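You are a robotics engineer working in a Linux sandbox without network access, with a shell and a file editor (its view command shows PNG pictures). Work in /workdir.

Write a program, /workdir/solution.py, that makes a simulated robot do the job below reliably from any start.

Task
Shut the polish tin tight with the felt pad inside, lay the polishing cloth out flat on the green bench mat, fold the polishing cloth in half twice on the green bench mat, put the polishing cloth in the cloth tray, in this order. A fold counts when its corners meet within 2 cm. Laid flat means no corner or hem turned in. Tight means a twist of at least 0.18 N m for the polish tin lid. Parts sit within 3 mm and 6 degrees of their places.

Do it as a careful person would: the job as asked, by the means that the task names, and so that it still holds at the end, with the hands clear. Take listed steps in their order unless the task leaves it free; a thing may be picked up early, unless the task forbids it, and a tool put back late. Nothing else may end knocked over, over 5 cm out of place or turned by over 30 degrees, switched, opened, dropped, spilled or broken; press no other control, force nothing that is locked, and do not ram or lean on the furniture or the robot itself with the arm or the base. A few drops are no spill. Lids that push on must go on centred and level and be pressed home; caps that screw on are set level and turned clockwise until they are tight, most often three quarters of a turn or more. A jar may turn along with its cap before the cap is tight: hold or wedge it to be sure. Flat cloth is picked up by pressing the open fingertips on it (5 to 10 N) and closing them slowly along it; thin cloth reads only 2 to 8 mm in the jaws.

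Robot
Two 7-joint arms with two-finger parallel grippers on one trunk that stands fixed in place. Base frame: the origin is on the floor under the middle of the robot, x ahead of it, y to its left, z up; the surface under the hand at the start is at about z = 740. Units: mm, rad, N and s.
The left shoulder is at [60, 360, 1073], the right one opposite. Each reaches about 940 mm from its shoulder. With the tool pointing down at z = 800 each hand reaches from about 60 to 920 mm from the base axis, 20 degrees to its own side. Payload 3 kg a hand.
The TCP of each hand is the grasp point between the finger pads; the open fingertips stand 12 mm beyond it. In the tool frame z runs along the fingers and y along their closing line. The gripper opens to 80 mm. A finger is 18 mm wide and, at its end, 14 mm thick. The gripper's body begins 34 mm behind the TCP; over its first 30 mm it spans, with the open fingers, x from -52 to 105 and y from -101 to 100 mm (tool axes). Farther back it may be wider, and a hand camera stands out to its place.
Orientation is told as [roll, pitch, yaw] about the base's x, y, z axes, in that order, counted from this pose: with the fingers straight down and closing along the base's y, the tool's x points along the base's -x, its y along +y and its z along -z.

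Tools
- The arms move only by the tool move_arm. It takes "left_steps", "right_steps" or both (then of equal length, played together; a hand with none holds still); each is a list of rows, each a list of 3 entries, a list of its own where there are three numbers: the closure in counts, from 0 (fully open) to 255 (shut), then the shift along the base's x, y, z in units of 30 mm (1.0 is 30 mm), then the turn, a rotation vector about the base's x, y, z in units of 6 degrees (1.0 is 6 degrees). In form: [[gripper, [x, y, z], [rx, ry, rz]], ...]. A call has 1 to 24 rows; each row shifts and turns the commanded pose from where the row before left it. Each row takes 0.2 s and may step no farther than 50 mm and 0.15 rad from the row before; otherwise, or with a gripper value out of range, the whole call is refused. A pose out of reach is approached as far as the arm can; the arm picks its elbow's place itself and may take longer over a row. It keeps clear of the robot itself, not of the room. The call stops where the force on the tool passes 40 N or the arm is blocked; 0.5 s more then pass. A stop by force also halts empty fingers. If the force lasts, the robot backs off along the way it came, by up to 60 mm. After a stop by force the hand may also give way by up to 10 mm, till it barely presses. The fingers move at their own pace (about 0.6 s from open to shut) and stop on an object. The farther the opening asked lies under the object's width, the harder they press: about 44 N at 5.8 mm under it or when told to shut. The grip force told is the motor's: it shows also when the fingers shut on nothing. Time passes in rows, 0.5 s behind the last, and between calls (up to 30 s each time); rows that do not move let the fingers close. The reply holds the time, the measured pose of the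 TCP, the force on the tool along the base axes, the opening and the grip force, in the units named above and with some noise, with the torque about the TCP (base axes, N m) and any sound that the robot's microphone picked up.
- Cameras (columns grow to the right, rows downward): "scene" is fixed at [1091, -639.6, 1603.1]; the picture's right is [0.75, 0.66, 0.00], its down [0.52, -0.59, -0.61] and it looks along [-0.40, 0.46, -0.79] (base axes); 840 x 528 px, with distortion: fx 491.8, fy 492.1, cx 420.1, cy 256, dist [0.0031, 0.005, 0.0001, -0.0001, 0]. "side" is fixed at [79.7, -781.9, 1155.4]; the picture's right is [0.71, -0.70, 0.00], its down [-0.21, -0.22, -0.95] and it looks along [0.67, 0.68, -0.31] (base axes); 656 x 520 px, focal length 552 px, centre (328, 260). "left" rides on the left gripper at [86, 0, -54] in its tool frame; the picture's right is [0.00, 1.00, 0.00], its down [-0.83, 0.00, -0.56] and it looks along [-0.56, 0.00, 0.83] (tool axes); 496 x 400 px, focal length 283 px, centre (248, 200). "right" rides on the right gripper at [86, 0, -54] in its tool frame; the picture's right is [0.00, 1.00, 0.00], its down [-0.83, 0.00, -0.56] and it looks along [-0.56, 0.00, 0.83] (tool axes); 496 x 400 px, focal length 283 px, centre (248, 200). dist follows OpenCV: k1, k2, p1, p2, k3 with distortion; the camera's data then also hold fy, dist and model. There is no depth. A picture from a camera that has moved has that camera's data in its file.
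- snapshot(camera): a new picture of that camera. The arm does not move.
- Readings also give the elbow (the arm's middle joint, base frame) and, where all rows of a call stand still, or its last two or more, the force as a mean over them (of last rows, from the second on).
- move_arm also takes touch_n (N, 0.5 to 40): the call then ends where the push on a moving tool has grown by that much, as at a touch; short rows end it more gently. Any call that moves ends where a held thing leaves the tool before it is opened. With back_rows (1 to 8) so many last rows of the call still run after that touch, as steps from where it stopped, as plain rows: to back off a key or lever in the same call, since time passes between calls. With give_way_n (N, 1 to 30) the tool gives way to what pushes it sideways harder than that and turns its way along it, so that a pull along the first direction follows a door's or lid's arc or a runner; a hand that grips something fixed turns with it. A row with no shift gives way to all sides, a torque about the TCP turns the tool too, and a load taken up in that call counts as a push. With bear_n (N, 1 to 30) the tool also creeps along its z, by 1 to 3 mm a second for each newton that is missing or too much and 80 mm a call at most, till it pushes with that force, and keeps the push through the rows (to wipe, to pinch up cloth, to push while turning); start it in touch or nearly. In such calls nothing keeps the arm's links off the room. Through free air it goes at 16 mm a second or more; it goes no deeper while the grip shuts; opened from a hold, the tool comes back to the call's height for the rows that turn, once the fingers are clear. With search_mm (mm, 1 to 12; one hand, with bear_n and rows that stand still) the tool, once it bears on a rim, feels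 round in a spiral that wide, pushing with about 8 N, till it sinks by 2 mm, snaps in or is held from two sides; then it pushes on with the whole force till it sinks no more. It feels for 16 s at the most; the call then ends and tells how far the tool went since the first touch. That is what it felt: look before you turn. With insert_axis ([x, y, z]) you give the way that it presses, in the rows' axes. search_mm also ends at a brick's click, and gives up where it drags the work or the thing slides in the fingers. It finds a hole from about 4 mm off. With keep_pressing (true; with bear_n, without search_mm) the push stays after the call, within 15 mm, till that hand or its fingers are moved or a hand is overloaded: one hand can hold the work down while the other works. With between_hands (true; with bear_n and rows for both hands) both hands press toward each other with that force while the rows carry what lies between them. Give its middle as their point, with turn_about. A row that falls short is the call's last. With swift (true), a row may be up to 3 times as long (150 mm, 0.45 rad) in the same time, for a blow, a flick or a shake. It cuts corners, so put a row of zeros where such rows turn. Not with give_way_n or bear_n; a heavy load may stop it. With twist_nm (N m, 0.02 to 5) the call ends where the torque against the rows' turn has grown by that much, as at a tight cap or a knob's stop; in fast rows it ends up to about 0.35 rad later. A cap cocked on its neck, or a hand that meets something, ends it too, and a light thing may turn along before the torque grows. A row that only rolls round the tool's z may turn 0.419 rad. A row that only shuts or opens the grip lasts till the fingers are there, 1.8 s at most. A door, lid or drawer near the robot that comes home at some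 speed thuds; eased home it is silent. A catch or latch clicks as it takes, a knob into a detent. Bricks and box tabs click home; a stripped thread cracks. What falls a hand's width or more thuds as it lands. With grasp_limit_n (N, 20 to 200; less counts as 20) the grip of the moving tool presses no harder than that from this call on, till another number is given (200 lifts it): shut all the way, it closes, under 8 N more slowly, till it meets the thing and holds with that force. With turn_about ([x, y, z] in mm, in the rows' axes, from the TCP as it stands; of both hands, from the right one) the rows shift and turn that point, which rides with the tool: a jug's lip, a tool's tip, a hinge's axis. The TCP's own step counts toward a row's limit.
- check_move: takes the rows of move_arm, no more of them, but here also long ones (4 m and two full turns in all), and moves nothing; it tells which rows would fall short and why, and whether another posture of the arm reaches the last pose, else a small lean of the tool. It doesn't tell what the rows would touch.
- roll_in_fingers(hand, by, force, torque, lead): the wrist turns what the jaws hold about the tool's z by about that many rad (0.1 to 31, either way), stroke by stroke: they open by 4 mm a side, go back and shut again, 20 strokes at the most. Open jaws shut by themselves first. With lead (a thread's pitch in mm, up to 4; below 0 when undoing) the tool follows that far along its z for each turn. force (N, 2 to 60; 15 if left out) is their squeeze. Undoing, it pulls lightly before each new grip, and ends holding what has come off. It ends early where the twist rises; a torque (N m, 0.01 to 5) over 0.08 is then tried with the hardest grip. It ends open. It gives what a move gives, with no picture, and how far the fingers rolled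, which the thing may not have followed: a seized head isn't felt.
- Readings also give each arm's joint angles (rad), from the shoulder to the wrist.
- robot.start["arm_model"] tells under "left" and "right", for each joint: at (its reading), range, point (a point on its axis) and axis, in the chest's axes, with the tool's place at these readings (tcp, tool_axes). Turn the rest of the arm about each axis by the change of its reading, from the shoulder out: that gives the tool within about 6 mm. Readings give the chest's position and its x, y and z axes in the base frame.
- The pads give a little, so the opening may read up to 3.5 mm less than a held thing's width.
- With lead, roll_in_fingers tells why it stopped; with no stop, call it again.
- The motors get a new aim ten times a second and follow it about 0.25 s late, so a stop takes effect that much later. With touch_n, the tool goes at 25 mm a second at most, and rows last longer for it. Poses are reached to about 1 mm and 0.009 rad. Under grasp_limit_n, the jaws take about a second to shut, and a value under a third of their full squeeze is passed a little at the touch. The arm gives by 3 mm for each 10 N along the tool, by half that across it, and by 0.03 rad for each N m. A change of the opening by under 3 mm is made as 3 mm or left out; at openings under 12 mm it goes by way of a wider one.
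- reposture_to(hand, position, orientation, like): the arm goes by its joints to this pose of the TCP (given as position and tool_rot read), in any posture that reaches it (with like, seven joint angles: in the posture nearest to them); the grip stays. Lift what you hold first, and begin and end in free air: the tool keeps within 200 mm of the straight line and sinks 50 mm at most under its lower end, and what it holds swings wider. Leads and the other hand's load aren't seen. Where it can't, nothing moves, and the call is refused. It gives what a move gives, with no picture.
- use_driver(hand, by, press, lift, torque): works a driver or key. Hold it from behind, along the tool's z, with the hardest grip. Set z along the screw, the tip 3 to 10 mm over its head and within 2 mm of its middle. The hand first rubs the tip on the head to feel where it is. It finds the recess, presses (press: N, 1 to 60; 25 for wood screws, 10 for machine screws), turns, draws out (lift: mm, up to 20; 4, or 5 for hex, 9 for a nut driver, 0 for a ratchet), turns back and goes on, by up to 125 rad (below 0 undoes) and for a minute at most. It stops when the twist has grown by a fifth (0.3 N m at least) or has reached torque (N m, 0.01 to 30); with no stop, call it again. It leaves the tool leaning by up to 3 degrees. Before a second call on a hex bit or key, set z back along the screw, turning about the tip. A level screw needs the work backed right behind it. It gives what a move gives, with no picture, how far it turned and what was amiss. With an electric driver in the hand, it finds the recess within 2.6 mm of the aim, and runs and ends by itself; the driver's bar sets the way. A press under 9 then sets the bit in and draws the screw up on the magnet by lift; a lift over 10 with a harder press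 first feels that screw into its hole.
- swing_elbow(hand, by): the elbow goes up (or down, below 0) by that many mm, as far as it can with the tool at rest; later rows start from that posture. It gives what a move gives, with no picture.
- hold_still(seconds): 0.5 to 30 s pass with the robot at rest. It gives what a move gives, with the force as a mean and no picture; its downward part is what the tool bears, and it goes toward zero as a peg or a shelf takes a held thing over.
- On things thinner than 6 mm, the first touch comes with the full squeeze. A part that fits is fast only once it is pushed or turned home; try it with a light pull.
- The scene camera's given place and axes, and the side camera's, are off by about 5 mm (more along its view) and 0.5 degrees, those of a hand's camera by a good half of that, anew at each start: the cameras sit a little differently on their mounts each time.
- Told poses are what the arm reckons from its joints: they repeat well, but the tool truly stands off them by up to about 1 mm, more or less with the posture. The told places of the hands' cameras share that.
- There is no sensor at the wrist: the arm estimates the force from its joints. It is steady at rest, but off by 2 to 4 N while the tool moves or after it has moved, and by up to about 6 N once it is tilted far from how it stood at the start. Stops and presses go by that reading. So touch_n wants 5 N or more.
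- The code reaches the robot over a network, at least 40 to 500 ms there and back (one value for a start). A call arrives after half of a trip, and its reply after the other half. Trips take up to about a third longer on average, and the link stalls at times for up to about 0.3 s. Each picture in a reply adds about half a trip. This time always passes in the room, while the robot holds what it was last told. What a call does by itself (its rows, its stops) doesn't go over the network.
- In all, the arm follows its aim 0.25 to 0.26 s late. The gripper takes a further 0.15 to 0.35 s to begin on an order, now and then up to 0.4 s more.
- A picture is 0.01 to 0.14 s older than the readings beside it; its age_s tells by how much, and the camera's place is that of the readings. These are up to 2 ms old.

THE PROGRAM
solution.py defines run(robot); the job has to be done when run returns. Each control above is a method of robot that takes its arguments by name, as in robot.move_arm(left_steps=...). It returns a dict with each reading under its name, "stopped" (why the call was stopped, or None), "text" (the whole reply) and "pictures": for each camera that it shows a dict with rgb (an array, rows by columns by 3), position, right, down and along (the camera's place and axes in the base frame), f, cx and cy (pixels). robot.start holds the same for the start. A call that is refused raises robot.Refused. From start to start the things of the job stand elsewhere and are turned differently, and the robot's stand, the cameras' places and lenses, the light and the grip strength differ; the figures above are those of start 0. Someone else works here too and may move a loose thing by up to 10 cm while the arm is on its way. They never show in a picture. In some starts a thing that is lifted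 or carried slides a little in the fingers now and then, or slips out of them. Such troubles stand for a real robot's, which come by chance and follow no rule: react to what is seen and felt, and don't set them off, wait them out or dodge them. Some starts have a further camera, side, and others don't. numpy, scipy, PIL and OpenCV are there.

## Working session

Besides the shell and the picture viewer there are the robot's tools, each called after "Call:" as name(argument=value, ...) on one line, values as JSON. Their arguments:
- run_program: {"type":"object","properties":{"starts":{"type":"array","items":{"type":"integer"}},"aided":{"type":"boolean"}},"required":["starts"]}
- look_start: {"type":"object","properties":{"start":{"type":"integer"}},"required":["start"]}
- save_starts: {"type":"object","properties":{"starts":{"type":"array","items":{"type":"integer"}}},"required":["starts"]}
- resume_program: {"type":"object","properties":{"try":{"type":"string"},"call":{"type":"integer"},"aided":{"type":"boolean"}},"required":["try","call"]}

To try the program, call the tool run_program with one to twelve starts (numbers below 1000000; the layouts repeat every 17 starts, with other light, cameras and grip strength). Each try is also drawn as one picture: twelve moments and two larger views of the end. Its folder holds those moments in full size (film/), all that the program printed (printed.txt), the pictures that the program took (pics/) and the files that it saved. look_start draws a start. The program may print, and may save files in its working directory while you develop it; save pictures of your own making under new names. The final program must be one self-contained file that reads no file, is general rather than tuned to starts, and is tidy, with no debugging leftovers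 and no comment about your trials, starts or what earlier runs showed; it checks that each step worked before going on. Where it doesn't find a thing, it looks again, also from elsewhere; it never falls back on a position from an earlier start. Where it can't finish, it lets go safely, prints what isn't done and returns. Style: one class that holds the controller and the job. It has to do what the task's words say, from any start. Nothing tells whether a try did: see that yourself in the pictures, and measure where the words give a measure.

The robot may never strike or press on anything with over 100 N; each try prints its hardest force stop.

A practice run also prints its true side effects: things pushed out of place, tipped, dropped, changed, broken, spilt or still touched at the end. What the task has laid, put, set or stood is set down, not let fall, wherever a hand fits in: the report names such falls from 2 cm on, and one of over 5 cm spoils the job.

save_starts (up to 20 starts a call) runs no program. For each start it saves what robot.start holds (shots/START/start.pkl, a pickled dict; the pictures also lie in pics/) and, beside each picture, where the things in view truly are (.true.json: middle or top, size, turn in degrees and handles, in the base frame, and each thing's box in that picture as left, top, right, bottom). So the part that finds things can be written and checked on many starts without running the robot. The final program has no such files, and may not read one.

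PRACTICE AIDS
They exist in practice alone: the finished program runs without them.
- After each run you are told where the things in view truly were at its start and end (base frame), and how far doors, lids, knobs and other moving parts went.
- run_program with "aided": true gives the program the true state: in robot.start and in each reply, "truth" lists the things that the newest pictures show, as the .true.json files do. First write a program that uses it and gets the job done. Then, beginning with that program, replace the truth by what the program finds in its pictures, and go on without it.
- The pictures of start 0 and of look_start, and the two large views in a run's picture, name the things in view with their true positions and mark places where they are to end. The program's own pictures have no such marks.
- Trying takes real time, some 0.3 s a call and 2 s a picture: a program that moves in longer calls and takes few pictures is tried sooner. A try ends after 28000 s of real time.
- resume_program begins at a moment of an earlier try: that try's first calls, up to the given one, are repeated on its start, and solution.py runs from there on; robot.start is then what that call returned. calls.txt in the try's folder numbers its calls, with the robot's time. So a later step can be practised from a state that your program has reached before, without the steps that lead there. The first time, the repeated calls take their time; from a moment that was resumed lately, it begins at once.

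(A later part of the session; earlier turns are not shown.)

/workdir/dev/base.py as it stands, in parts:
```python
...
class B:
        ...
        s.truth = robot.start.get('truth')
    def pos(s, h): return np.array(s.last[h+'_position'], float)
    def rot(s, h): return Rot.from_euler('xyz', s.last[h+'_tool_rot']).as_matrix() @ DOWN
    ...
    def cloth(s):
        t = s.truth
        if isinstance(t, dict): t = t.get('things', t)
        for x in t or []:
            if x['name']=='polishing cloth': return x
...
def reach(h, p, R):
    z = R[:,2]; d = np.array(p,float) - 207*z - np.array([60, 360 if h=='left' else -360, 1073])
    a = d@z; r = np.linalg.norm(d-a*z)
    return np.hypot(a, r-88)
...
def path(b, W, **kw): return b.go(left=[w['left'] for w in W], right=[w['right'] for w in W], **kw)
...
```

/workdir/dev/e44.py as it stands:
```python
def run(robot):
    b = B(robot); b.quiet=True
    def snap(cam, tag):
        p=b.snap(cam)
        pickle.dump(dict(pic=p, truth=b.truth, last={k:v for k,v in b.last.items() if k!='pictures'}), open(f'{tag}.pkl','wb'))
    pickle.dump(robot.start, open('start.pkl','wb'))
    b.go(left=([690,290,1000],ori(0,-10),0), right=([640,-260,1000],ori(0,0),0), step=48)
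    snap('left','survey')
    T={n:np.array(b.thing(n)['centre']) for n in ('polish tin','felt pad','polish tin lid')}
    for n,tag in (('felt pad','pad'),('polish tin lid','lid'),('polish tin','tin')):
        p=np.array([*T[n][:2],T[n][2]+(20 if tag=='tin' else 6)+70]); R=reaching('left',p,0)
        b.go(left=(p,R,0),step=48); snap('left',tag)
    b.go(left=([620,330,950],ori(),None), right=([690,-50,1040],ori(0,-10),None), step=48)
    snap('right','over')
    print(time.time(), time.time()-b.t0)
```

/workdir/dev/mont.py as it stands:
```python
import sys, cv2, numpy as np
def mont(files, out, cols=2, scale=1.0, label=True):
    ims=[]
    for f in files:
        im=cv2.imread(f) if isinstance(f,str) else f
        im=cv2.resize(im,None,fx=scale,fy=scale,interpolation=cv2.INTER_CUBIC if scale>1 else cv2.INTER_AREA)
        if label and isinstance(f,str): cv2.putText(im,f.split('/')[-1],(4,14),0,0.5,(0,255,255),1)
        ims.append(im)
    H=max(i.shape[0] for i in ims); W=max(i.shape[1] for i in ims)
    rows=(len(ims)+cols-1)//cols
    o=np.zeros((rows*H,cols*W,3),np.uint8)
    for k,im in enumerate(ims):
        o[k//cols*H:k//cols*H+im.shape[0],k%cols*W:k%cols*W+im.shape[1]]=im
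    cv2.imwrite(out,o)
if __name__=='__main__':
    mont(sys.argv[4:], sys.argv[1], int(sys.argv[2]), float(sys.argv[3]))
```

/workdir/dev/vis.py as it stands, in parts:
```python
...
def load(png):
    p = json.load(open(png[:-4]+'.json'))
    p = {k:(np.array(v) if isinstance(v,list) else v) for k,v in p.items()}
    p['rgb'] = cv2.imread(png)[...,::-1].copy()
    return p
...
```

View /workdir/v/m.png

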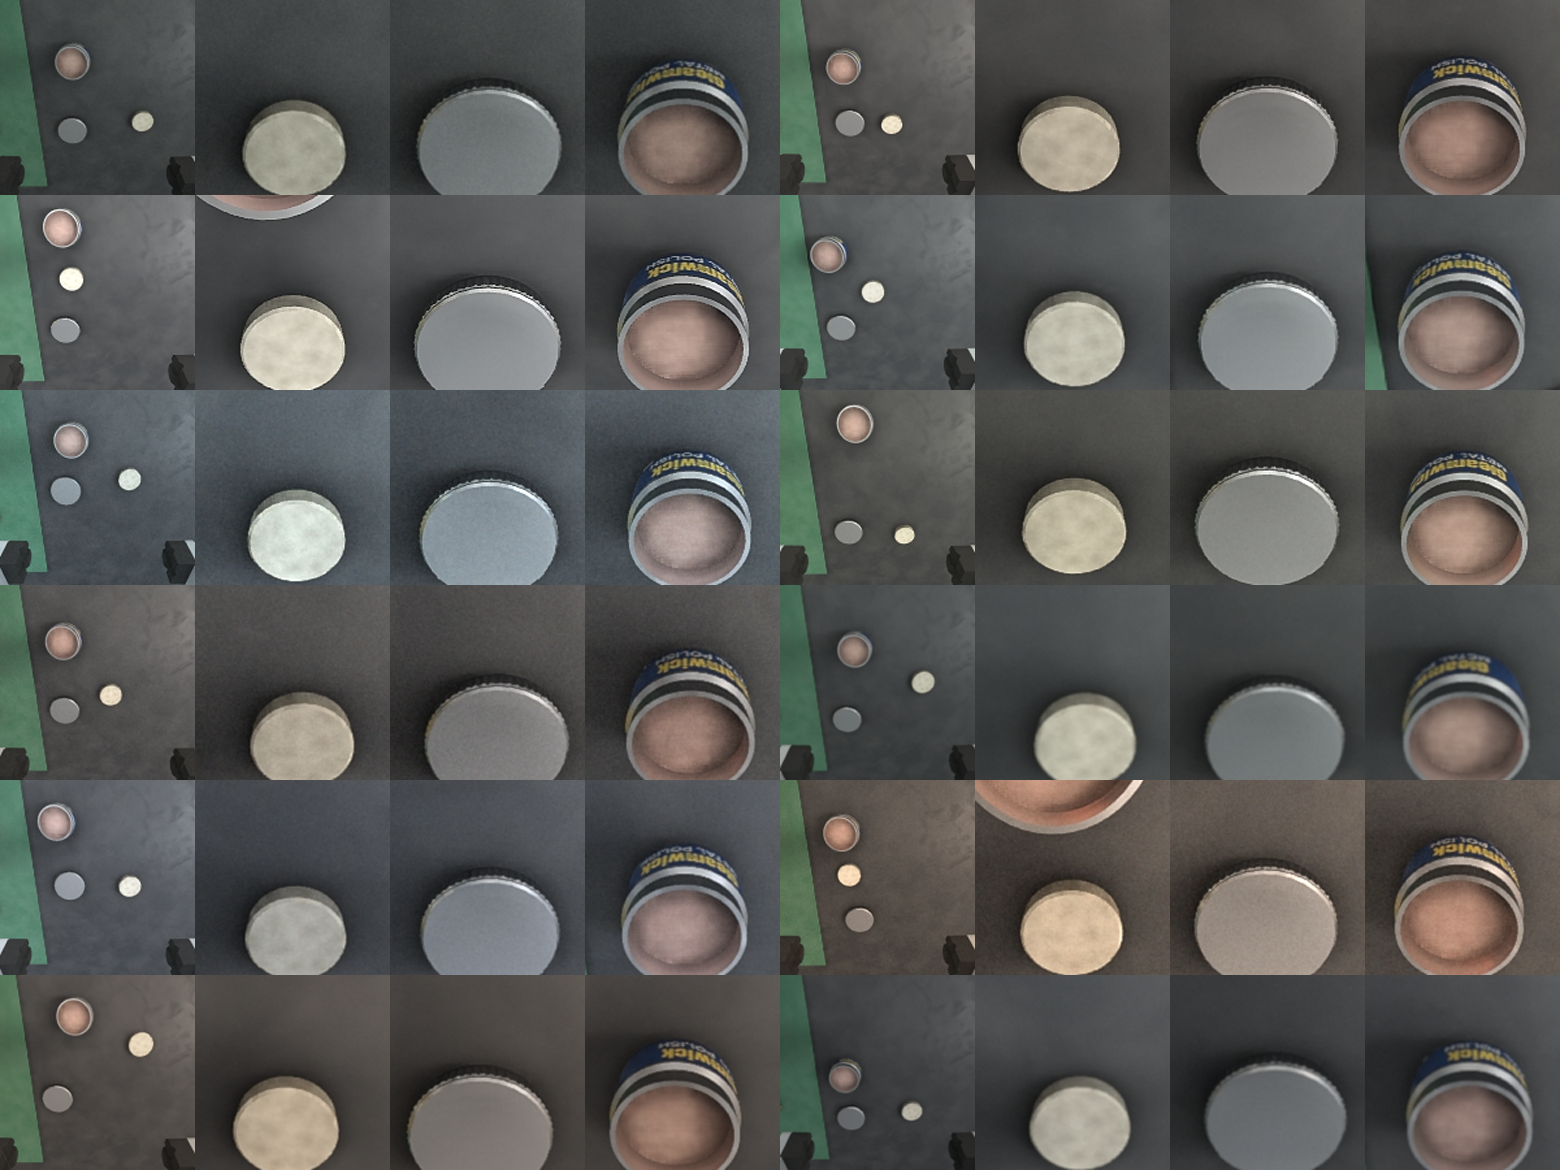

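```bash
cd /workdir/dev; cat > cal.py <<'E'
import cv2, numpy as np, pickle, glob
from scipy.spatial.transform import Rotation as Rot
from scipy.optimize import least_squares
from scipy.ndimage import map_coordinates
DOWN=np.diag([-1.,1,-1])
MOUNT=np.array([86,0,-54.]); AX=np.array([[0,1,0],[-0.8264,0,-0.563],[-0.563,0,0.8264]])
def model(w, g):
    y1,y2,z2,x1=g
    t=np.linspace(0.15,0.85,12)[:,None]; P=[];N=[]
    for s in (-1,1):
        for a,b in (([x1,s*(w/2+y1),11.5],[x1,s*(w/2+y1),z2]),([x1,s*(w/2+y2),z2],[-x1,s*(w/2+y2),z2])):
            P.append(np.array(a)*(1-t)+np.array(b)*t); N+= [s]*len(t)
    return np.vstack(P), np.array(N)
def proj(P,e):
    d=(P-MOUNT-e[:3])@Rot.from_rotvec(e[3:]).as_matrix()@AX.T
    return np.array([248,200])-0.5+283.1*d[:,:2]/d[:,2:]
def edges(rgb,w,g):
    G=cv2.GaussianBlur(rgb.astype(np.float32).mean(2),(0,0),0.8); gx=cv2.Sobel(np.log(G+10),cv2.CV_32F,1,0)/8
    P,N=model(w,g); soft=cv2.GaussianBlur(gx,(0,0),1.5); best=(-1,None)
    r=np.arange(-10,10.1,0.7); T=np.stack(np.meshgrid(r,r,r),-1).reshape(-1,3)
    d=(P[None]-MOUNT-T[:,None])@AX.T; u=np.array([247.5,199.5])+283.1*d[...,:2]/d[...,2:]
    v=soft[np.clip(u[...,1].round().astype(int),0,399),np.clip(u[...,0].round().astype(int),0,495)]*N
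    sc=np.sqrt(np.clip(v,0,None)).mean(1); e=np.r_[T[sc.argmax()],0,0,0]
    u=proj(P,e); k=np.arange(-4,4.01,0.25)
    gl=cv2.Sobel(G,cv2.CV_32F,1,0)/8
    pr=map_coordinates(gl,[u[:,1:]+0*k,u[:,:1]+k],order=1)*N[:,None]
    wgt=np.clip(pr-0.5*pr.max(1,keepdims=True),0,None)+1e-9
    u[:,0]+=(wgt*k).sum(1)/wgt.sum(1)
    return e,u,sc.max()
def resid(u,w,g,e):
    P,N=model(w,g); q=proj(P,e).reshape(4,-1,2); u=u.reshape(4,-1,2)
    t=q[:,-1]-q[:,0]; n=np.stack([t[:,1],-t[:,0]],1); n/=np.linalg.norm(n,axis=1,keepdims=True)
    return ((u-q)*n[:,None]).sum(2).ravel()
def fit(u,w,g,e):
    return least_squares(lambda e: np.r_[resid(u,w,g,e)/1.0,e[:3]/3,e[3:]/0.005],e,loss='soft_l1',x_scale=[1,1,1,.01,.01,.01])
if __name__=='__main__':
    g=np.array([11.3,10.3,-5.5,9]); D=[]
    for s in range(17):
        d=pickle.load(open(f'../shots/{s}/start.pkl','rb'))
        for h in ('left','right'):
            e,u,sc=edges(d['pictures'][h]['rgb'],80,g); r=fit(u,80,g,e); D.append((u,r.x))
            if s<6: print(s,h,sc.round(2),r.x[:3].round(2),np.degrees(r.x[3:]).round(2),resid(u,80,g,r.x).std().round(2))
    def allr(x):
        g=np.r_[x[:3],9]; o=[]
        for (u,_),e in zip(D,x[3:].reshape(-1,6)): o+=[resid(u,80,g,e),e[:3]/3,e[3:]/0.005]
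        return np.concatenate(o)
    r=least_squares(allr,np.r_[g[:3],np.concatenate([e for _,e in D])],loss='soft_l1',x_scale='jac',max_nfev=15)
    E=r.x[3:].reshape(-1,6); print(r.x[:3],E.mean(0).round(3),E.std(0).round(3))
    print([resid(u,80,np.r_[r.x[:3],9],e).std().round(2) for (u,_),e in zip(D,E)])
E
python cal.py
```

```text
0 left 0.43 [ 0.83  0.45 -1.17] [ 0.08  0.07 -0.05] 0.18
0 right 0.4 [3.27 0.53 3.01] [-0.19  0.06  0.01] 0.17
1 left 0.42 [ 2.74  1.65 -3.85] [ 0.22  0.01 -0.16] 0.12
1 right 0.45 [ 5.86  2.48 -6.78] [ 0.12 -0.   -0.1 ] 0.15
2 left 0.44 [ 0.93 -0.04  1.34] [-0.11  0.02  0.07] 0.14
2 right 0.43 [ 1.89 -0.06  1.76] [-0.06  0.05  0.02] 0.11
3 left 0.43 [ 3.36  0.14 -5.04] [ 0.01  0.   -0.04] 0.13
3 right 0.42 [-3.26 -2.62  3.83] [ 0.22 -0.02 -0.06] 0.12
4 left 0.45 [ 5.53 -0.32 -9.04] [-0.   -0.    0.01] 0.09
4 right 0.43 [ 4.85 -1.07 -4.91] [-0.27  0.    0.19] 0.13
5 left 0.43 [ 2.88 -0.57 -3.17] [ 0.05  0.   -0.01] 0.1
5 right 0.43 [ 4.12  0.24 -5.33] [ 0.06 -0.02 -0.06] 0.18
[ 9.12539755  7.79459817 -5.68366228] [-0.301 -0.241  0.262  0.     0.    -0.   ] [2.185e+00 1.798e+00 3.170e+00 2.000e-03 0.000e+00 1.000e-03]
[np.float64(0.18), np.float64(0.17), np.float64(0.12), np.float64(0.15), np.float64(0.14), np.float64(0.11), np.float64(0.13), np.float64(0.11), np.float64(0.09), np.float64(0.13), np.float64(0.1), np.float64(0.18), np.float64(0.11), np.float64(0.09), np.float64(0.1), np.float64(0.11), np.float64(0.11), np.float64(0.13), np.float64(0.16), np.float64(0.12), np.float64(0.13), np.float64(0.12), np.float64(0.15), np.float64(0.11), np.float64(0.15), np.float64(0.17), np.float64(0.13), np.float64(0.15), np.float64(0.15), np.float64(0.12), np.float64(0.14), np.float64(0.14), np.float64(0.14), np.float64(0.14)]
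```

```bash
cd /workdir/dev; cat > disc.py <<'E'
from cal import *
import sys
def cam(p,e):
    A=np.array([p['right'],p['down'],p['along']]); R=A.T@AX
    return dict(rgb=p['rgb'],o=np.array(p['position'])+R@e[:3],A=AX@Rot.from_rotvec(e[3:]).as_matrix().T@R.T)
def sample(c,P,im):
    d=(P-c['o'])@c['A'].T; u=(np.array([247.5,199.5])+283.1*d[...,:2]/d[...,2:]).astype(np.float32)
    return cv2.remap(im,u[...,0],u[...,1],cv2.INTER_LINEAR,borderMode=cv2.BORDER_REPLICATE)
def polar(c,ctr,z,rr,im,n=72):
    a=np.linspace(0,2*np.pi,n,endpoint=False); D=np.stack([np.cos(a),np.sin(a)],1)
    P=ctr+D[:,None]*rr[None,:,None]
    return sample(c,np.dstack([P,np.full(P.shape[:2],z)]),im),D
def refine(c,ctr,z,r):
    G=cv2.GaussianBlur(c['rgb'].astype(np.float32).mean(2),(0,0),0.7)
    for span in (3,1.6):
        rr=r+np.arange(-span,span+.01,0.1); v,D=polar(c,ctr,z,rr,G); g=-np.gradient(v,axis=1)
        w=np.clip(g-0.6*g.max(1,keepdims=True),0,None)+1e-9; Q=ctr+D*((w*rr).sum(1)/w.sum(1))[:,None]
        s=least_squares(lambda x:np.linalg.norm(Q-x[:2],axis=1)-x[2],[*ctr,r],loss='cauchy',f_scale=0.3); ctr,r=s.x[:2],s.x[2]
    return ctr,r,np.median(abs(s.fun))
if __name__=='__main__':
  for g in ([9.1,7.8,-5.7,9],):
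    E={}; off=[]
    for s in range(12):
        st=pickle.load(open(f'../runs/053_start{s}/start.pkl','rb'))
        e,u,sc=edges(st['pictures']['left']['rgb'],80,g); e=fit(u,80,g,e).x
        for h in ('left','right'): off.append(np.array(st['pictures'][h]['position'])-st[h+'_position'])
        for t,n,z,r in (('pad','felt pad',752,21),('lid','polish tin lid',752,28.5),('tin','polish tin',780,26)):
            for view in (t,'survey'):
                d=pickle.load(open(f'../runs/053_start{s}/{view}.pkl','rb')); T=d['truth']; T=T['things'] if isinstance(T,dict) else T
                tr=np.array([x for x in T if x['name']==n][0]['centre'][:2])
                c=cam(d['pic'],e); ctr,rad,res=refine(c,tr,z,r); ctr,rad,res=refine(c,ctr,z,r)
                E.setdefault((t,view),[]).append([*(ctr-tr),rad,res])
    for k,v in E.items(): v=np.array(v); print(k,v.mean(0).round(2),v.std(0).round(2))
    print(np.mean(off,0),np.std(off,0))
E
python disc.py
```

```text
('pad', 'pad') [-2.07  0.42 20.56  0.08] [0.92 0.35 0.13 0.01]
('pad', 'survey') [-1.31  0.18 20.86  0.14] [1.62 0.72 0.12 0.03]
('lid', 'lid') [-1.76  0.33 28.71  0.29] [0.66 0.49 0.16 0.03]
('lid', 'survey') [-1.69  1.02 29.06  0.23] [1.6  0.9  0.19 0.05]
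('tin', 'tin') [-1.17  0.34 25.76  0.06] [0.83 0.48 0.13 0.01]
('tin', 'survey') [-0.25  0.48 26.07  0.13] [1.19 0.74 0.1  0.02]
[-8.62333333e+01 -3.75000000e-02  5.36458333e+01] [0.4189935  0.34133622 0.69340895]
```

```bash
cd /workdir/dev; sed -i 's/for g in (\[9.1,7.8,-5.7,9\],):/for g in ([10,8.7,-4.7,9],[10.5,9.2,-4,9],[10,8.7,-3.5,9]):/' disc.py; python disc.py
```

```text
('pad', 'pad') [-3.53  0.42 20.54  0.08] [0.92 0.37 0.13 0.01]
('pad', 'survey') [-2.61  0.2  20.88  0.13] [1.62 0.72 0.12 0.03]
('lid', 'lid') [-3.22  0.32 28.69  0.28] [0.66 0.5  0.16 0.03]
('lid', 'survey') [-2.97  1.   29.08  0.22] [1.61 0.9  0.19 0.04]
('tin', 'tin') [-2.63  0.34 25.74  0.06] [0.83 0.49 0.13 0.01]
('tin', 'survey') [-1.61  0.45 26.09  0.13] [1.2  0.74 0.1  0.02]
[-8.62333333e+01 -3.75000000e-02  5.36458333e+01] [0.4189935  0.34133622 0.69340895]
('pad', 'pad') [-3.85  0.29 20.74  0.12] [1.45 0.37 0.59 0.1 ]
('pad', 'survey') [-3.45  0.19 20.87  0.13] [1.61 0.72 0.12 0.03]
('lid', 'lid') [-4.13  0.32 28.64  0.28] [0.65 0.51 0.16 0.02]
('lid', 'survey') [-3.83  1.   29.06  0.22] [1.59 0.89 0.19 0.04]
('tin', 'tin') [-3.02  0.22 25.66  0.11] [1.37 0.55 0.23 0.16]
('tin', 'survey') [-2.43  0.47 26.08  0.13] [1.2  0.74 0.1  0.02]
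[-8.62333333e+01 -3.75000000e-02  5.36458333e+01] [0.4189935  0.34133622 0.69340895]
('pad', 'pad') [-4.35  0.41 20.34  0.08] [0.91 0.38 0.13 0.01]
('pad', 'survey') [-3.4   0.05 20.79  0.13] [1.68 0.72 0.12 0.02]
('lid', 'lid') [-4.02  0.32 28.4   0.28] [0.63 0.49 0.18 0.03]
('lid', 'survey') [-3.91  1.19 28.95  0.22] [1.54 0.88 0.2  0.03]
('tin', 'tin') [-3.    0.25 25.4   0.1 ] [1.18 0.5  0.4  0.13]
('tin', 'survey') [-2.04  0.66 25.98  0.13] [1.23 0.73 0.1  0.01]
[-8.62333333e+01 -3.75000000e-02  5.36458333e+01] [0.4189935  0.34133622 0.69340895]
```

```bash
cd /workdir/dev; sed -i 's/for g in (\[10,8.7.*/for g in ([8.8,7.5,-7,9],[8.4,7.1,-7,9],[9.3,8,-7.2,9]):/' disc.py; python disc.py
```

```text
('pad', 'pad') [-0.93  0.42 20.72  0.08] [0.91 0.34 0.12 0.01]
('pad', 'survey') [-0.24  0.27 20.92  0.13] [1.58 0.74 0.12 0.03]
('lid', 'lid') [-0.59  0.34 28.94  0.28] [0.66 0.5  0.16 0.02]
('lid', 'survey') [-0.49  0.84 29.15  0.23] [1.61 0.92 0.19 0.04]
('tin', 'tin') [-2.000e-02  3.400e-01  2.597e+01  6.000e-02] [0.82 0.48 0.13 0.01]
('tin', 'survey') [ 0.54  0.33 26.15  0.13] [1.16 0.76 0.1  0.02]
[-8.62333333e+01 -3.75000000e-02  5.36458333e+01] [0.4189935  0.34133622 0.69340895]
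('pad', 'pad') [-0.58  0.42 20.65  0.08] [0.92 0.33 0.12 0.01]
('pad', 'survey') [ 0.07  0.18 20.89  0.14] [1.58 0.73 0.12 0.02]
('lid', 'lid') [-0.24  0.33 28.85  0.29] [0.67 0.5  0.16 0.03]
('lid', 'survey') [-0.27  0.91 29.1   0.22] [1.59 0.92 0.19 0.05]
('tin', 'tin') [ 0.32  0.34 25.88  0.06] [0.83 0.48 0.13 0.01]
('tin', 'survey') [ 0.99  0.4  26.11  0.13] [1.16 0.76 0.09 0.02]
[-8.62333333e+01 -3.75000000e-02  5.36458333e+01] [0.4189935  0.34133622 0.69340895]
('pad', 'pad') [-1.23  0.43 20.84  0.08] [0.91 0.35 0.12 0.01]
('pad', 'survey') [-0.49  0.37 20.98  0.14] [1.56 0.78 0.12 0.03]
('lid', 'lid') [-0.89  0.34 29.11  0.28] [0.66 0.5  0.16 0.02]
('lid', 'survey') [-0.62  0.68 29.22  0.23] [1.65 0.91 0.2  0.04]
('tin', 'tin') [-0.31  0.35 26.12  0.06] [0.82 0.49 0.13 0.01]
('tin', 'survey') [ 0.05  0.18 26.23  0.13] [1.16 0.76 0.1  0.02]
[-8.62333333e+01 -3.75000000e-02  5.36458333e+01] [0.4189935  0.34133622 0.69340895]
```

```bash
mkdir -p /workdir/src; cd /workdir/src; cat > a_head.py <<'E'
"""Shut the polish tin over its pad, then spread, fold twice and put away the polishing cloth.

Lengths are in mm and angles in degrees, in the base frame, unless a name says otherwise.
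"""
import itertools

import cv2
import numpy as np
from scipy.ndimage import map_coordinates
from scipy.optimize import least_squares
from scipy.spatial.transform import Rotation

HANDS = ("left", "right")
SHOULDER = {"left": np.array([60.0, 360.0, 1073.0]), "right": np.array([60.0, -360.0, 1073.0])}
TOOL_DOWN = np.diag([-1.0, 1.0, -1.0])
CAMERA_PLACE = np.array([86.0, 0.0, -54.0])
CAMERA_AXES = np.array([[0.0, 1.0, 0.0], [-0.8264, 0.0, -0.563], [-0.563, 0.0, 0.8264]])
OPEN = 80.0
FINGERTIP = 12.0
FINGER_HALF_WIDTH = 9.0
STILL = [0.0, 0.0, 0.0]

TABLE_Z = 740.0
MAT_Z = 744.0
CLOTH_Z = 745.5
CLOTH_SIDE = 338.0
DIAGONALS = np.array([[-1.0, 1.0], [-1.0, -1.0], [1.0, -1.0], [1.0, 1.0]])


class Unfinished(Exception):
    """A step of the job could not be done."""


def heading(angle):
    """The level unit vector at that angle from the base's x."""
    return np.array([np.cos(np.radians(angle)), np.sin(np.radians(angle))])


def bearing(vector):
    return np.degrees(np.arctan2(vector[1], vector[0]))


def unit(vector):
    return vector / max(np.linalg.norm(vector), 1e-9)


def at(xy, z):
    return np.array([xy[0], xy[1], z], float)


def tool_axes(yaw=0.0, lean=0.0, toward=None):
    """Fingers down and turned by yaw, then leant toward a heading (by default away from the camera)."""
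    way = heading(yaw if toward is None else toward)
    tilt = Rotation.from_rotvec(np.radians(lean) * np.array([way[1], -way[0], 0.0]))
    return (tilt * Rotation.from_euler("z", yaw, degrees=True)).as_matrix() @ TOOL_DOWN


def closure(opening):
    return float(np.clip(255.0 * (1.0 - opening / OPEN), 0.0, 255.0))


class PolishJob:
    """The controller and the job."""

    def __init__(self, robot):
        self.robot = robot
        self.reading = robot.start
        self.opening = {hand: min(self.width(hand), OPEN) for hand in HANDS}
        self.mount = {hand: np.zeros(6) for hand in HANDS}
        self.mat = None

E
cat > b_motion.py <<'E'
    # ------------------------------------------------------------------ arms

    def position(self, hand):
        return np.array(self.reading[hand + "_position"], float)

    def axes(self, hand):
        return Rotation.from_euler("xyz", self.reading[hand + "_tool_rot"]).as_matrix() @ TOOL_DOWN

    def width(self, hand):
        return self.reading[hand + "_grip_width"]

    def play(self, rows, **options):
        """Play rows of (opening, shift, rotation vector in rad) for each hand; tell whether all were played."""
        for first in range(0, len(next(iter(rows.values()))), 24):
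            steps = {}
            for hand, own in rows.items():
                own = own[first:first + 24]
                self.opening[hand] = own[-1][0]
                steps[hand + "_steps"] = [
                    [closure(opening), (np.array(shift) / 30.0).tolist(), (np.degrees(turn) / 6.0).tolist()]
                    for opening, shift, turn in own]
            self.reading = self.robot.move_arm(**steps, **options)
            if self.reading["stopped"] or "out of reach" in self.reading["text"]:
                return False
        return True

    def move(self, paths, step=48.0, settle=0, **options):
        """Go straight through each hand's list of (position, axes, opening); None keeps a value."""
        now = {hand: (self.position(hand), self.axes(hand), self.opening[hand]) for hand in paths}
        rows = {hand: [] for hand in paths}
        for goals in zip(*paths.values()):
            legs = {}
            for hand, goal in zip(paths, goals):
                goal = tuple(old if new is None else new for old, new in zip(now[hand], goal))
                turn = Rotation.from_matrix(goal[1] @ now[hand][1].T).as_rotvec()
                legs[hand] = (goal[2], goal[0] - now[hand][0], turn)
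                now[hand] = goal
            count = max(int(max(np.linalg.norm(shift) / step, np.linalg.norm(turn) / 0.14)) + 1
                        for _, shift, turn in legs.values())
            for hand, (opening, shift, turn) in legs.items():
                rows[hand] += [(opening, shift / count, turn / count)] * count
        for hand in rows:
            rows[hand] += [(now[hand][2], STILL, STILL)] * settle
        return self.play(rows, **options)

    def rise(self, hands, height, **options):
        return self.move({hand: [(self.position(hand) + [0, 0, height], None, None)] for hand in hands}, **options)

    @staticmethod
    def within_reach(hand, position, axes):
        """Whether the wrist, 207 mm behind the TCP and 88 mm off its axis, lies within the arm's length."""
        wrist = position - 207.0 * axes[:, 2] - SHOULDER[hand]
        along = wrist @ axes[:, 2]
        return np.hypot(along, np.linalg.norm(wrist - along * axes[:, 2]) - 88.0) <= 702.0

    def lean_to_reach(self, hand, position, yaw=None, most=45):
        """The least lean away from the shoulder that reaches a place, and the tool's axes with it."""
        outward = bearing(position - SHOULDER[hand])
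        for lean in range(most + 1):
            axes = tool_axes(outward if yaw is None else yaw, lean, outward)
            if self.within_reach(hand, position, axes):
                break
        return lean, axes

E
cat > c_camera.py <<'E'
    # --------------------------------------------------------------- cameras

    def calibrate(self, hand, picture):
        """Find how a hand's camera sits on its mount from the edges between the finger pads and their metal."""
        share = np.linspace(0.15, 0.85, 12)[:, None]
        half = self.width(hand) / 2
        edges = []
        for side in (-1, 1):
            outer, inner = side * (half + 8.6), side * (half + 7.3)
            for start, end in (([9, outer, 11.5], [9, outer, -7]), ([9, inner, -7], [-9, inner, -7])):
                edges.append(np.array(start) * (1 - share) + np.array(end) * share)
        points = np.vstack(edges) - CAMERA_PLACE
        sides = np.sign(points[:, 1])
        centre = np.array([picture["cx"], picture["cy"]]) - 0.5

        def pixels(shift, turn=STILL):
            seen = (points - shift) @ Rotation.from_rotvec(turn).as_matrix() @ CAMERA_AXES.T
            return centre + picture["f"] * seen[..., :2] / seen[..., 2:]

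        def slope(image, spots):
            return map_coordinates(cv2.Sobel(image, cv2.CV_32F, 1, 0), [spots[..., 1], spots[..., 0]], order=1)

        grey = cv2.GaussianBlur(picture["rgb"].astype(np.float32).mean(2), (0, 0), 0.8)
        shifts = np.array(list(itertools.product(np.arange(-12.0, 12.1, 0.8), repeat=3)))
        contrast = slope(cv2.GaussianBlur(np.log(grey + 10), (0, 0), 1.5), pixels(shifts[:, None])) * sides
        shift = shifts[np.sqrt(contrast.clip(0)).mean(1).argmax()]
        found = pixels(shift)
        across = np.arange(-4.0, 4.1, 0.25)
        profile = slope(grey, found[:, None] + np.outer(across, [1, 0])) * sides[:, None]
        weight = (profile - 0.5 * profile.max(1, keepdims=True)).clip(1e-9)
        found[:, 0] += weight @ across / weight.sum(1)

        def misfit(error):
            model = pixels(error[:3], error[3:]).reshape(4, -1, 2)
            normals = np.array([unit(edge[-1] - edge[0])[::-1] * [1, -1] for edge in model])
            distances = ((found.reshape(model.shape) - model) * normals[:, None]).sum(2)
            return np.r_[distances.ravel(), error[:3] / 3.0, error[3:] / 0.005]

        fit = least_squares(misfit, np.r_[shift, STILL], loss="soft_l1", x_scale=[1, 1, 1, 0.01, 0.01, 0.01])
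        if np.median(np.abs(fit.fun[:-6])) < 0.5:
            self.mount[hand] = fit.x

    def look(self, hand):
        """A new picture of a hand's camera, with the camera's place and axes corrected."""
        picture = self.robot.snapshot(camera=hand)["pictures"][hand]
        tool = np.array([picture["right"], picture["down"], picture["along"]]).T @ CAMERA_AXES
        error = self.mount[hand]
        return {"rgb": picture["rgb"].astype(np.float32),
                "place": np.array(picture["position"]) + tool @ error[:3],
                "axes": CAMERA_AXES @ Rotation.from_rotvec(error[3:]).as_matrix().T @ tool.T,
                "centre": np.array([picture["cx"], picture["cy"]]) - 0.5,
                "focal": picture["f"]}

    @staticmethod
    def colours(view, spots, z):
        """The colours seen at a 2-d array of level spots at a height; NaN where the picture doesn't reach."""
        seen = (np.dstack([spots, np.full(spots.shape[:2], z)]) - view["place"]) @ view["axes"].T
        pixels = (view["centre"] + view["focal"] * seen[..., :2] / seen[..., 2:].clip(1.0)).astype(np.float32)
        return cv2.remap(view["rgb"], pixels[..., 0], pixels[..., 1], cv2.INTER_LINEAR,
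                         borderValue=(np.nan,) * 3)

    def plan_view(self, view, low, high, z):
        """The picture as seen from above at 1 mm a pixel: columns are x and rows are y, from the low corner on."""
        spots = np.dstack(np.meshgrid(np.arange(low[0], high[0]), np.arange(low[1], high[1])))
        return self.colours(view, spots, z)

    @staticmethod
    def painted(rgb, colour):
        red, green, blue = np.moveaxis(np.nan_to_num(rgb), -1, 0)
        if colour == "yellow":
            return (red > 0.98 * green) & (green > 1.5 * blue + 3)
        if colour == "green":
            return (green > 1.15 * red + 2) & (green > 1.05 * blue)
        return (blue > 1.6 * red + 8) & (blue > 1.15 * green)

    @staticmethod
    def outline(mask, low):
        """The outline of the largest patch of a plan view's mask, or None."""
        mask = cv2.medianBlur(mask.astype(np.uint8), 3)
        contours = cv2.findContours(mask, cv2.RETR_EXTERNAL, cv2.CHAIN_APPROX_NONE)[0]
        largest = max(contours, key=cv2.contourArea, default=None)
        if largest is None or cv2.contourArea(largest) < 2500:
            return None
        return (largest[:, 0] + low).astype(np.float32)

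E
cat > /workdir/dev/col.py <<'E'
import sys,pickle,glob; sys.path.insert(0,'/workdir/dev')
import numpy as np
from disc import cam,sample
for s in range(12):
    d=pickle.load(open(f'/workdir/runs/053_start{s}/over.pkl','rb')); c=cam(d['pic'],np.zeros(6)); im=d['pic']['rgb'].astype(np.float32)
    o=[]
    for x,y in ((600,-50),(930,100),(700,-120),(800,0),(765,-330),(765,190)):
        X,Y=np.meshgrid(np.arange(x-8,x+8.),np.arange(y-8,y+8.)); v=sample(c,np.dstack([X,Y,X*0+745]),im).reshape(-1,3).mean(0); o.append(f'{v[1]:3.0f} r{v[0]/v[1]:.2f} b{v[2]/v[1]:.2f}')
    print(s,' | '.join(o))
E
cd /workdir/dev; python col.py
```

```text
0 116 r0.72 b0.78 | 140 r0.71 b0.78 | 114 r0.97 b0.63 | 189 r1.22 b0.44 |  94 r0.66 b1.44 | 110 r1.02 b0.96
1  85 r0.73 b0.77 | 110 r0.71 b0.77 |  92 r1.10 b0.54 | 139 r1.27 b0.40 |  79 r0.64 b1.48 |  83 r1.05 b0.96
2 100 r0.66 b0.82 | 124 r0.64 b0.82 | 100 r0.96 b0.59 | 158 r1.15 b0.43 |  87 r0.57 b1.54 |  97 r0.94 b1.02
3  92 r0.68 b0.80 | 113 r0.66 b0.81 | 105 r1.09 b0.46 | 115 r1.19 b0.38 |  79 r0.58 b1.52 |  84 r0.97 b1.00
4 107 r0.69 b0.81 | 134 r0.67 b0.81 | 107 r0.97 b0.62 | 166 r1.20 b0.43 |  92 r0.61 b1.52 |  82 r0.99 b1.01
5  99 r0.72 b0.77 | 128 r0.71 b0.76 | 103 r1.07 b0.53 | 164 r1.24 b0.40 |  90 r0.63 b1.46 |  98 r1.03 b0.95
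6 107 r0.72 b0.81 | 134 r0.69 b0.81 | 115 r1.17 b0.48 | 158 r1.24 b0.40 |  88 r0.61 b1.54 | 106 r1.02 b1.01
7  90 r0.69 b0.80 | 109 r0.68 b0.80 |  92 r0.92 b0.63 | 114 r1.22 b0.39 |  76 r0.61 b1.52 |  82 r0.99 b1.00
8  95 r0.69 b0.82 | 115 r0.67 b0.82 | 100 r0.99 b0.57 | 138 r1.20 b0.39 |  89 r0.61 b1.52 |  85 r0.99 b1.02
9 105 r0.71 b0.77 | 126 r0.70 b0.77 |  97 r0.99 b0.59 | 163 r1.21 b0.41 |  82 r0.62 b1.48 | 100 r1.02 b0.96
10 109 r0.76 b0.75 | 138 r0.74 b0.74 | 114 r1.13 b0.53 | 174 r1.29 b0.41 |  92 r0.67 b1.42 |  91 r1.09 b0.93
11  92 r0.64 b0.86 | 113 r0.63 b0.87 |  90 r0.96 b0.62 | 148 r1.13 b0.49 |  76 r0.56 b1.63 |  56 r0.93 b1.08
```

```bash
cd /workdir/src; python - <<'E'
s=open('c_camera.py').read()
s=s.replace('''        if np.median(np.abs(fit.fun[:-6])) < 0.5:
            self.mount[hand] = fit.x
''','''        if np.median(np.abs(fit.fun[:-6])) > 0.5:
            return False
        columns, rows = np.round(found + np.outer(sides, [6, 0])).astype(int).T
        metal = picture["rgb"][rows, columns].mean(0)
        self.mount[hand], self.white[hand] = fit.x, metal / metal.mean()
        return True
''')
s=s.replace('''"rgb": picture["rgb"].astype(np.float32),''','''"rgb": (picture["rgb"] / self.white[hand]).astype(np.float32),''')
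s=s.replace('''Find how a hand's camera sits on its mount from the edges between the finger pads and their metal.''','''Find a hand camera's mount error and colour cast from the fingers' dark pads and grey metal.''')
s=s.replace("(red > 0.98 * green) & (green > 1.5 * blue + 3)","(red > 1.0 * green) & (blue < 0.7 * green)")
open('c_camera.py','w').write(s)
s=open('a_head.py').read()
s=s.replace("        self.mat = None\n","        self.white = {hand: np.ones(3) for hand in HANDS}\n        self.mat = None\n")
open('a_head.py','w').write(s)
E
cat > /workdir/dev/off.py <<'E'
import sys,pickle,glob,time; sys.path.insert(0,'/workdir/dev')
import numpy as np, cv2
from mont import mont
exec(''.join(open(f).read() for f in sorted(glob.glob('/workdir/src/[a-y]_*.py'))))
class Fake:
    def __init__(s,start): s.start=start
    def snapshot(s,camera): return {'pictures':{camera:s.pic}}
def job(run):
    st=pickle.load(open(run+'/start.pkl','rb')); r=Fake(st); j=PolishJob(r)
    for h in HANDS: assert j.calibrate(h,st['pictures'][h])
    return j
def view(j,run,tag,h):
    d=pickle.load(open(f'{run}/{tag}.pkl','rb')); j.robot.pic=d['pic']; T=d['truth']; T=T['things'] if isinstance(T,dict) else T
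    return j.look(h), {x['name']:x for x in T}
E
cd /workdir/dev; python - <<'E'
from off import *
for s in range(12):
    run=f'/workdir/runs/053_start{s}'; t=time.time(); j=job(run); t=time.time()-t; v,T=view(j,run,'over','right'); o=[]
    for x,y in ((600,-50),(800,0),(765,-330),(765,190)):
        c=j.plan_view(v,(x-8,y-8),(x+8,y+8),745).reshape(-1,3).mean(0); o.append(f'{c[1]:3.0f} r{c[0]/c[1]:.2f} b{c[2]/c[1]:.2f}')
    v,T=view(j,run,'survey','left')
    for n,z in (('felt pad',752),('polish tin lid',752),('polish tin',768)):
        x,y=T[n]['centre'][:2]
        c=j.plan_view(v,(x-8,y-8),(x+8,y+8),z).reshape(-1,3).mean(0); o.append(f'{c[1]:3.0f} r{c[0]/c[1]:.2f} b{c[2]/c[1]:.2f}')
    print(s,round(t,1),' | '.join(o))
E
```

```text
0 0.9 115 r0.71 b0.82 | 183 r1.21 b0.45 |  92 r0.63 b1.53 | 109 r1.01 b1.01 | 181 r1.05 b0.92 | 111 r1.01 b1.03 | 134 r1.22 b0.94
1 0.4  84 r0.70 b0.82 | 136 r1.22 b0.41 |  76 r0.62 b1.57 |  81 r1.01 b1.02 | 226 r1.04 b0.92 | 137 r1.00 b1.02 | 160 r1.20 b0.94
2 0.4  98 r0.70 b0.82 | 155 r1.22 b0.43 |  88 r0.61 b1.54 |  96 r1.01 b1.02 | 250 r1.02 b0.96 | 151 r0.99 b1.03 | 192 r1.19 b0.96
3 0.4  90 r0.69 b0.82 | 137 r1.21 b0.41 |  78 r0.60 b1.56 |  86 r1.00 b1.03 | 230 r1.04 b0.96 | 141 r1.00 b1.02 | 162 r1.21 b0.95
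4 0.4 106 r0.70 b0.82 | 165 r1.21 b0.44 |  89 r0.62 b1.55 |  85 r1.00 b1.03 | 223 r1.04 b0.94 | 152 r1.00 b1.02 | 182 r1.20 b0.95
5 0.4  98 r0.71 b0.82 | 161 r1.22 b0.42 |  86 r0.62 b1.56 |  96 r1.02 b1.02 | 221 r1.03 b0.93 | 136 r0.99 b1.03 | 171 r1.19 b0.95
6 0.4 106 r0.72 b0.81 | 161 r1.24 b0.41 |  87 r0.62 b1.54 | 108 r1.02 b1.01 | 220 r1.05 b0.92 | 130 r1.00 b1.03 | 159 r1.21 b0.94
7 0.4  89 r0.71 b0.82 | 134 r1.23 b0.41 |  76 r0.62 b1.56 |  82 r1.01 b1.02 | 186 r1.04 b0.93 | 111 r0.99 b1.03 | 138 r1.20 b0.94
8 0.4  94 r0.71 b0.83 | 142 r1.23 b0.41 |  85 r0.62 b1.54 |  84 r1.01 b1.03 | 236 r1.05 b0.93 | 157 r1.01 b1.02 | 183 r1.21 b0.95
9 0.4 104 r0.71 b0.81 | 160 r1.22 b0.43 |  82 r0.62 b1.56 |  98 r1.03 b1.01 | 220 r1.04 b0.94 | 132 r1.00 b1.03 | 155 r1.20 b0.95
10 0.4 108 r0.71 b0.82 | 174 r1.21 b0.42 |  93 r0.63 b1.55 |  99 r1.02 b1.01 | 215 r1.02 b0.94 | 127 r1.00 b1.02 | 162 r1.20 b0.94
11 0.4  91 r0.70 b0.82 | 150 r1.23 b0.45 |  74 r0.61 b1.56 |  56 r1.01 b1.03 | 174 r1.05 b0.93 | 103 r1.00 b1.03 | 128 r1.22 b0.94
```

```bash
cd /workdir/src; cat > e_spread.py <<'E'
    # ------------------------------------------------------- laying the cloth flat

    def parked(self, hand):
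        return at((640.0, 0.85 * SHOULDER[hand][1]), 940.0), tool_axes(), None

    def view_from_above(self, spot):
        """Look down on a spot of the bench with the right hand's camera, the left hand out of the way."""
        self.move({"left": [self.parked("left")],
                   "right": [(at(spot - [75, 0], 1040.0), tool_axes(0, -10), OPEN)]})
        return self.look("right")

    def patch(self, views, colour, z):
        """The outline of what has that colour in all the views."""
        low, high = np.array([480.0, -620.0]), np.array([1060.0, 330.0])
        masks = [self.painted(self.plan_view(view, low, high, z), colour) for view in views]
        return self.outline(np.all(masks, axis=0), low)

    @staticmethod
    def inside(outline, spot, depth):
        """The place nearest to a spot that lies so deep inside an outline."""
        low = outline.min(0) - 2
        mask = np.zeros((np.ptp(outline, axis=0) + 5).astype(int)[::-1], np.uint8)
        cv2.fillPoly(mask, [np.round(outline - low).astype(np.int32)], 1)
        depths = cv2.distanceTransform(mask, cv2.DIST_L2, cv2.DIST_MASK_PRECISE)
        places = np.argwhere(depths >= min(depth, depths.max()))[:, ::-1] + low
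        return places[np.linalg.norm(places - spot, axis=1).argmin()].astype(float)

    def drag(self, strokes, force=7.0):
        """Press shut fingertips on the cloth and slide it; strokes maps a hand to (from, to)."""
        paths = {hand: [self.parked(hand)] * 2 for hand in HANDS}
        for hand, (start, end) in strokes.items():
            far = max(start, end, key=lambda spot: np.linalg.norm(spot - SHOULDER[hand][:2]))
            lean, axes = self.lean_to_reach(hand, at(far, 765.0), most=26)
            sine, cosine = np.sin(np.radians(lean)), np.cos(np.radians(lean))
            edge = FINGERTIP * sine - FINGER_HALF_WIDTH * cosine * (lean > 3)
            spot = start - edge * unit(far - SHOULDER[hand][:2])
            height = CLOTH_Z + 8.0 + FINGERTIP * cosine + FINGER_HALF_WIDTH * sine
            paths[hand] = [(at(spot, 820.0), axes, 0.0), (at(spot, height), axes, 0.0)]
        if not self.move(paths):
            self.rise(strokes, 40.0)
            return
        count = min(int(max(np.linalg.norm(end - start) for start, end in strokes.values()) / 8.0) + 1, 18)
        self.play({hand: [(0.0, STILL, STILL)] * 6 + [(0.0, at((end - start) / count, 0), STILL)] * count
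                   for hand, (start, end) in strokes.items()}, bear_n=force, insert_axis=[0, 0, -1])
        self.rise(strokes, 40.0)

E
cat > /workdir/dev/h.py <<'E'


import pickle, time
np.set_printoptions(precision=1, suppress=True, linewidth=200)
class Spy:
    def __init__(s, robot):
        s._r = robot; s.start = robot.start; s.Refused = robot.Refused; s.n = 0; s.truth = {}; s.take(robot.start); s.t = 0; s.loud = False
    def take(s, rep):
        T = rep.get('truth')
        if T:
            T = T['things'] if isinstance(T, dict) else T
            for x in T: s.truth[x['name']] = x
    def __getattr__(s, name):
        f = getattr(s._r, name)
        def call(**kw):
            rep = f(**kw); s.n += 1; s.take(rep); s.t = rep.get('time', s.t)
            extra = [l for l in rep['text'].split('\n') if not l.startswith(('left_','right_','time','chest','left joints','right joints','stopped in'))]
            if name == 'move_arm' and (rep['stopped'] or 'out of reach' in rep['text'] or s.loud):
                print(f"  [{s.n}] stop={str(rep['stopped'])[:60]}", *[(h[0], rep[h+'_position'], rep[h+'_force'], rep[h+'_grip_width']) for h in HANDS if h+'_steps' in kw], ' | '.join(extra)[:200])
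            return rep
        return call
def cloth(j, tag=''):
    c = j.robot.truth.get('polishing cloth')
    if not c: return
    P = np.array(c['own_corners'])
    print(f"  [{j.robot.n} t={j.robot.t}] {tag} TRUE", ' '.join(f"({p[0]:.0f},{p[1]:.0f},{p[2]-744:.0f})" for p in P), 'open', c['lies_open'], 'top', c['top_z'])
    return P
def keep(name, obj): pickle.dump(obj, open(name + '.pkl', 'wb'))
def begin(robot, cls=None):
    j = (cls or PolishJob)(Spy(robot))
    if robot.start.get('time', 0) < 0.5 and 'pictures' in robot.start and all(h in robot.start['pictures'] for h in HANDS):
        for h in HANDS: j.calibrate(h, robot.start['pictures'][h])
    else:
        for h in HANDS:
            if j.reading[h + '_finger_force'] > 5: j.opening[h] = 0.0
        for h, (m, w) in CAL.items(): j.mount[h], j.white[h] = np.array(m), np.array(w)
    return j
E
cat > /workdir/dev/m2.sh <<'E'
#!/bin/bash
# m2.sh exp.py [start whose calibration a resumed run uses]
cd /workdir/dev
cat /workdir/src/[a-y]_*.py h.py > /workdir/solution.py
python - "$2" >> /workdir/solution.py <<'P'
import sys,glob
from off import *
s=sys.argv[1] or '0'
f=glob.glob(f'/workdir/shots/{s}/start.pkl')
if f:
    j=job(f'/workdir/shots/{s}'); print('CAL =',{h:(j.mount[h].tolist(),j.white[h].tolist()) for h in HANDS})
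P
cat $1 >> /workdir/solution.py
E
chmod +x /workdir/dev/m2.sh; cd /workdir/dev; cat > e45.py <<'E'
def run(robot):
    j = begin(robot); mid=np.array([765,-50.])
    v=j.view_from_above(mid); o=j.patch([v],'yellow',CLOTH_Z); cloth(j)
    m=j.patch([v],'green',MAT_Z); print('mat',m.min(0),m.max(0))
    L,R=o[o[:,1].argmax()],o[o[:,1].argmin()]; print(L,R)
    a,b=j.inside(o,L,10),j.inside(o,R,10); print(a,b)
    j.drag({'left':(a,np.array([a[0],155.])),'right':(b,np.array([b[0],-243.]))})
    j.move({'left':[j.parked('left')],'right':[(np.array([770,-200,980.]),tool_axes(60),OPEN)]},settle=1)
    v2=j.look('right')
    v=j.view_from_above(mid); cloth(j)
    keep('views',(v,v2,j.robot.truth))
E
./m2.sh e45.py
```

```text
(no output)
```

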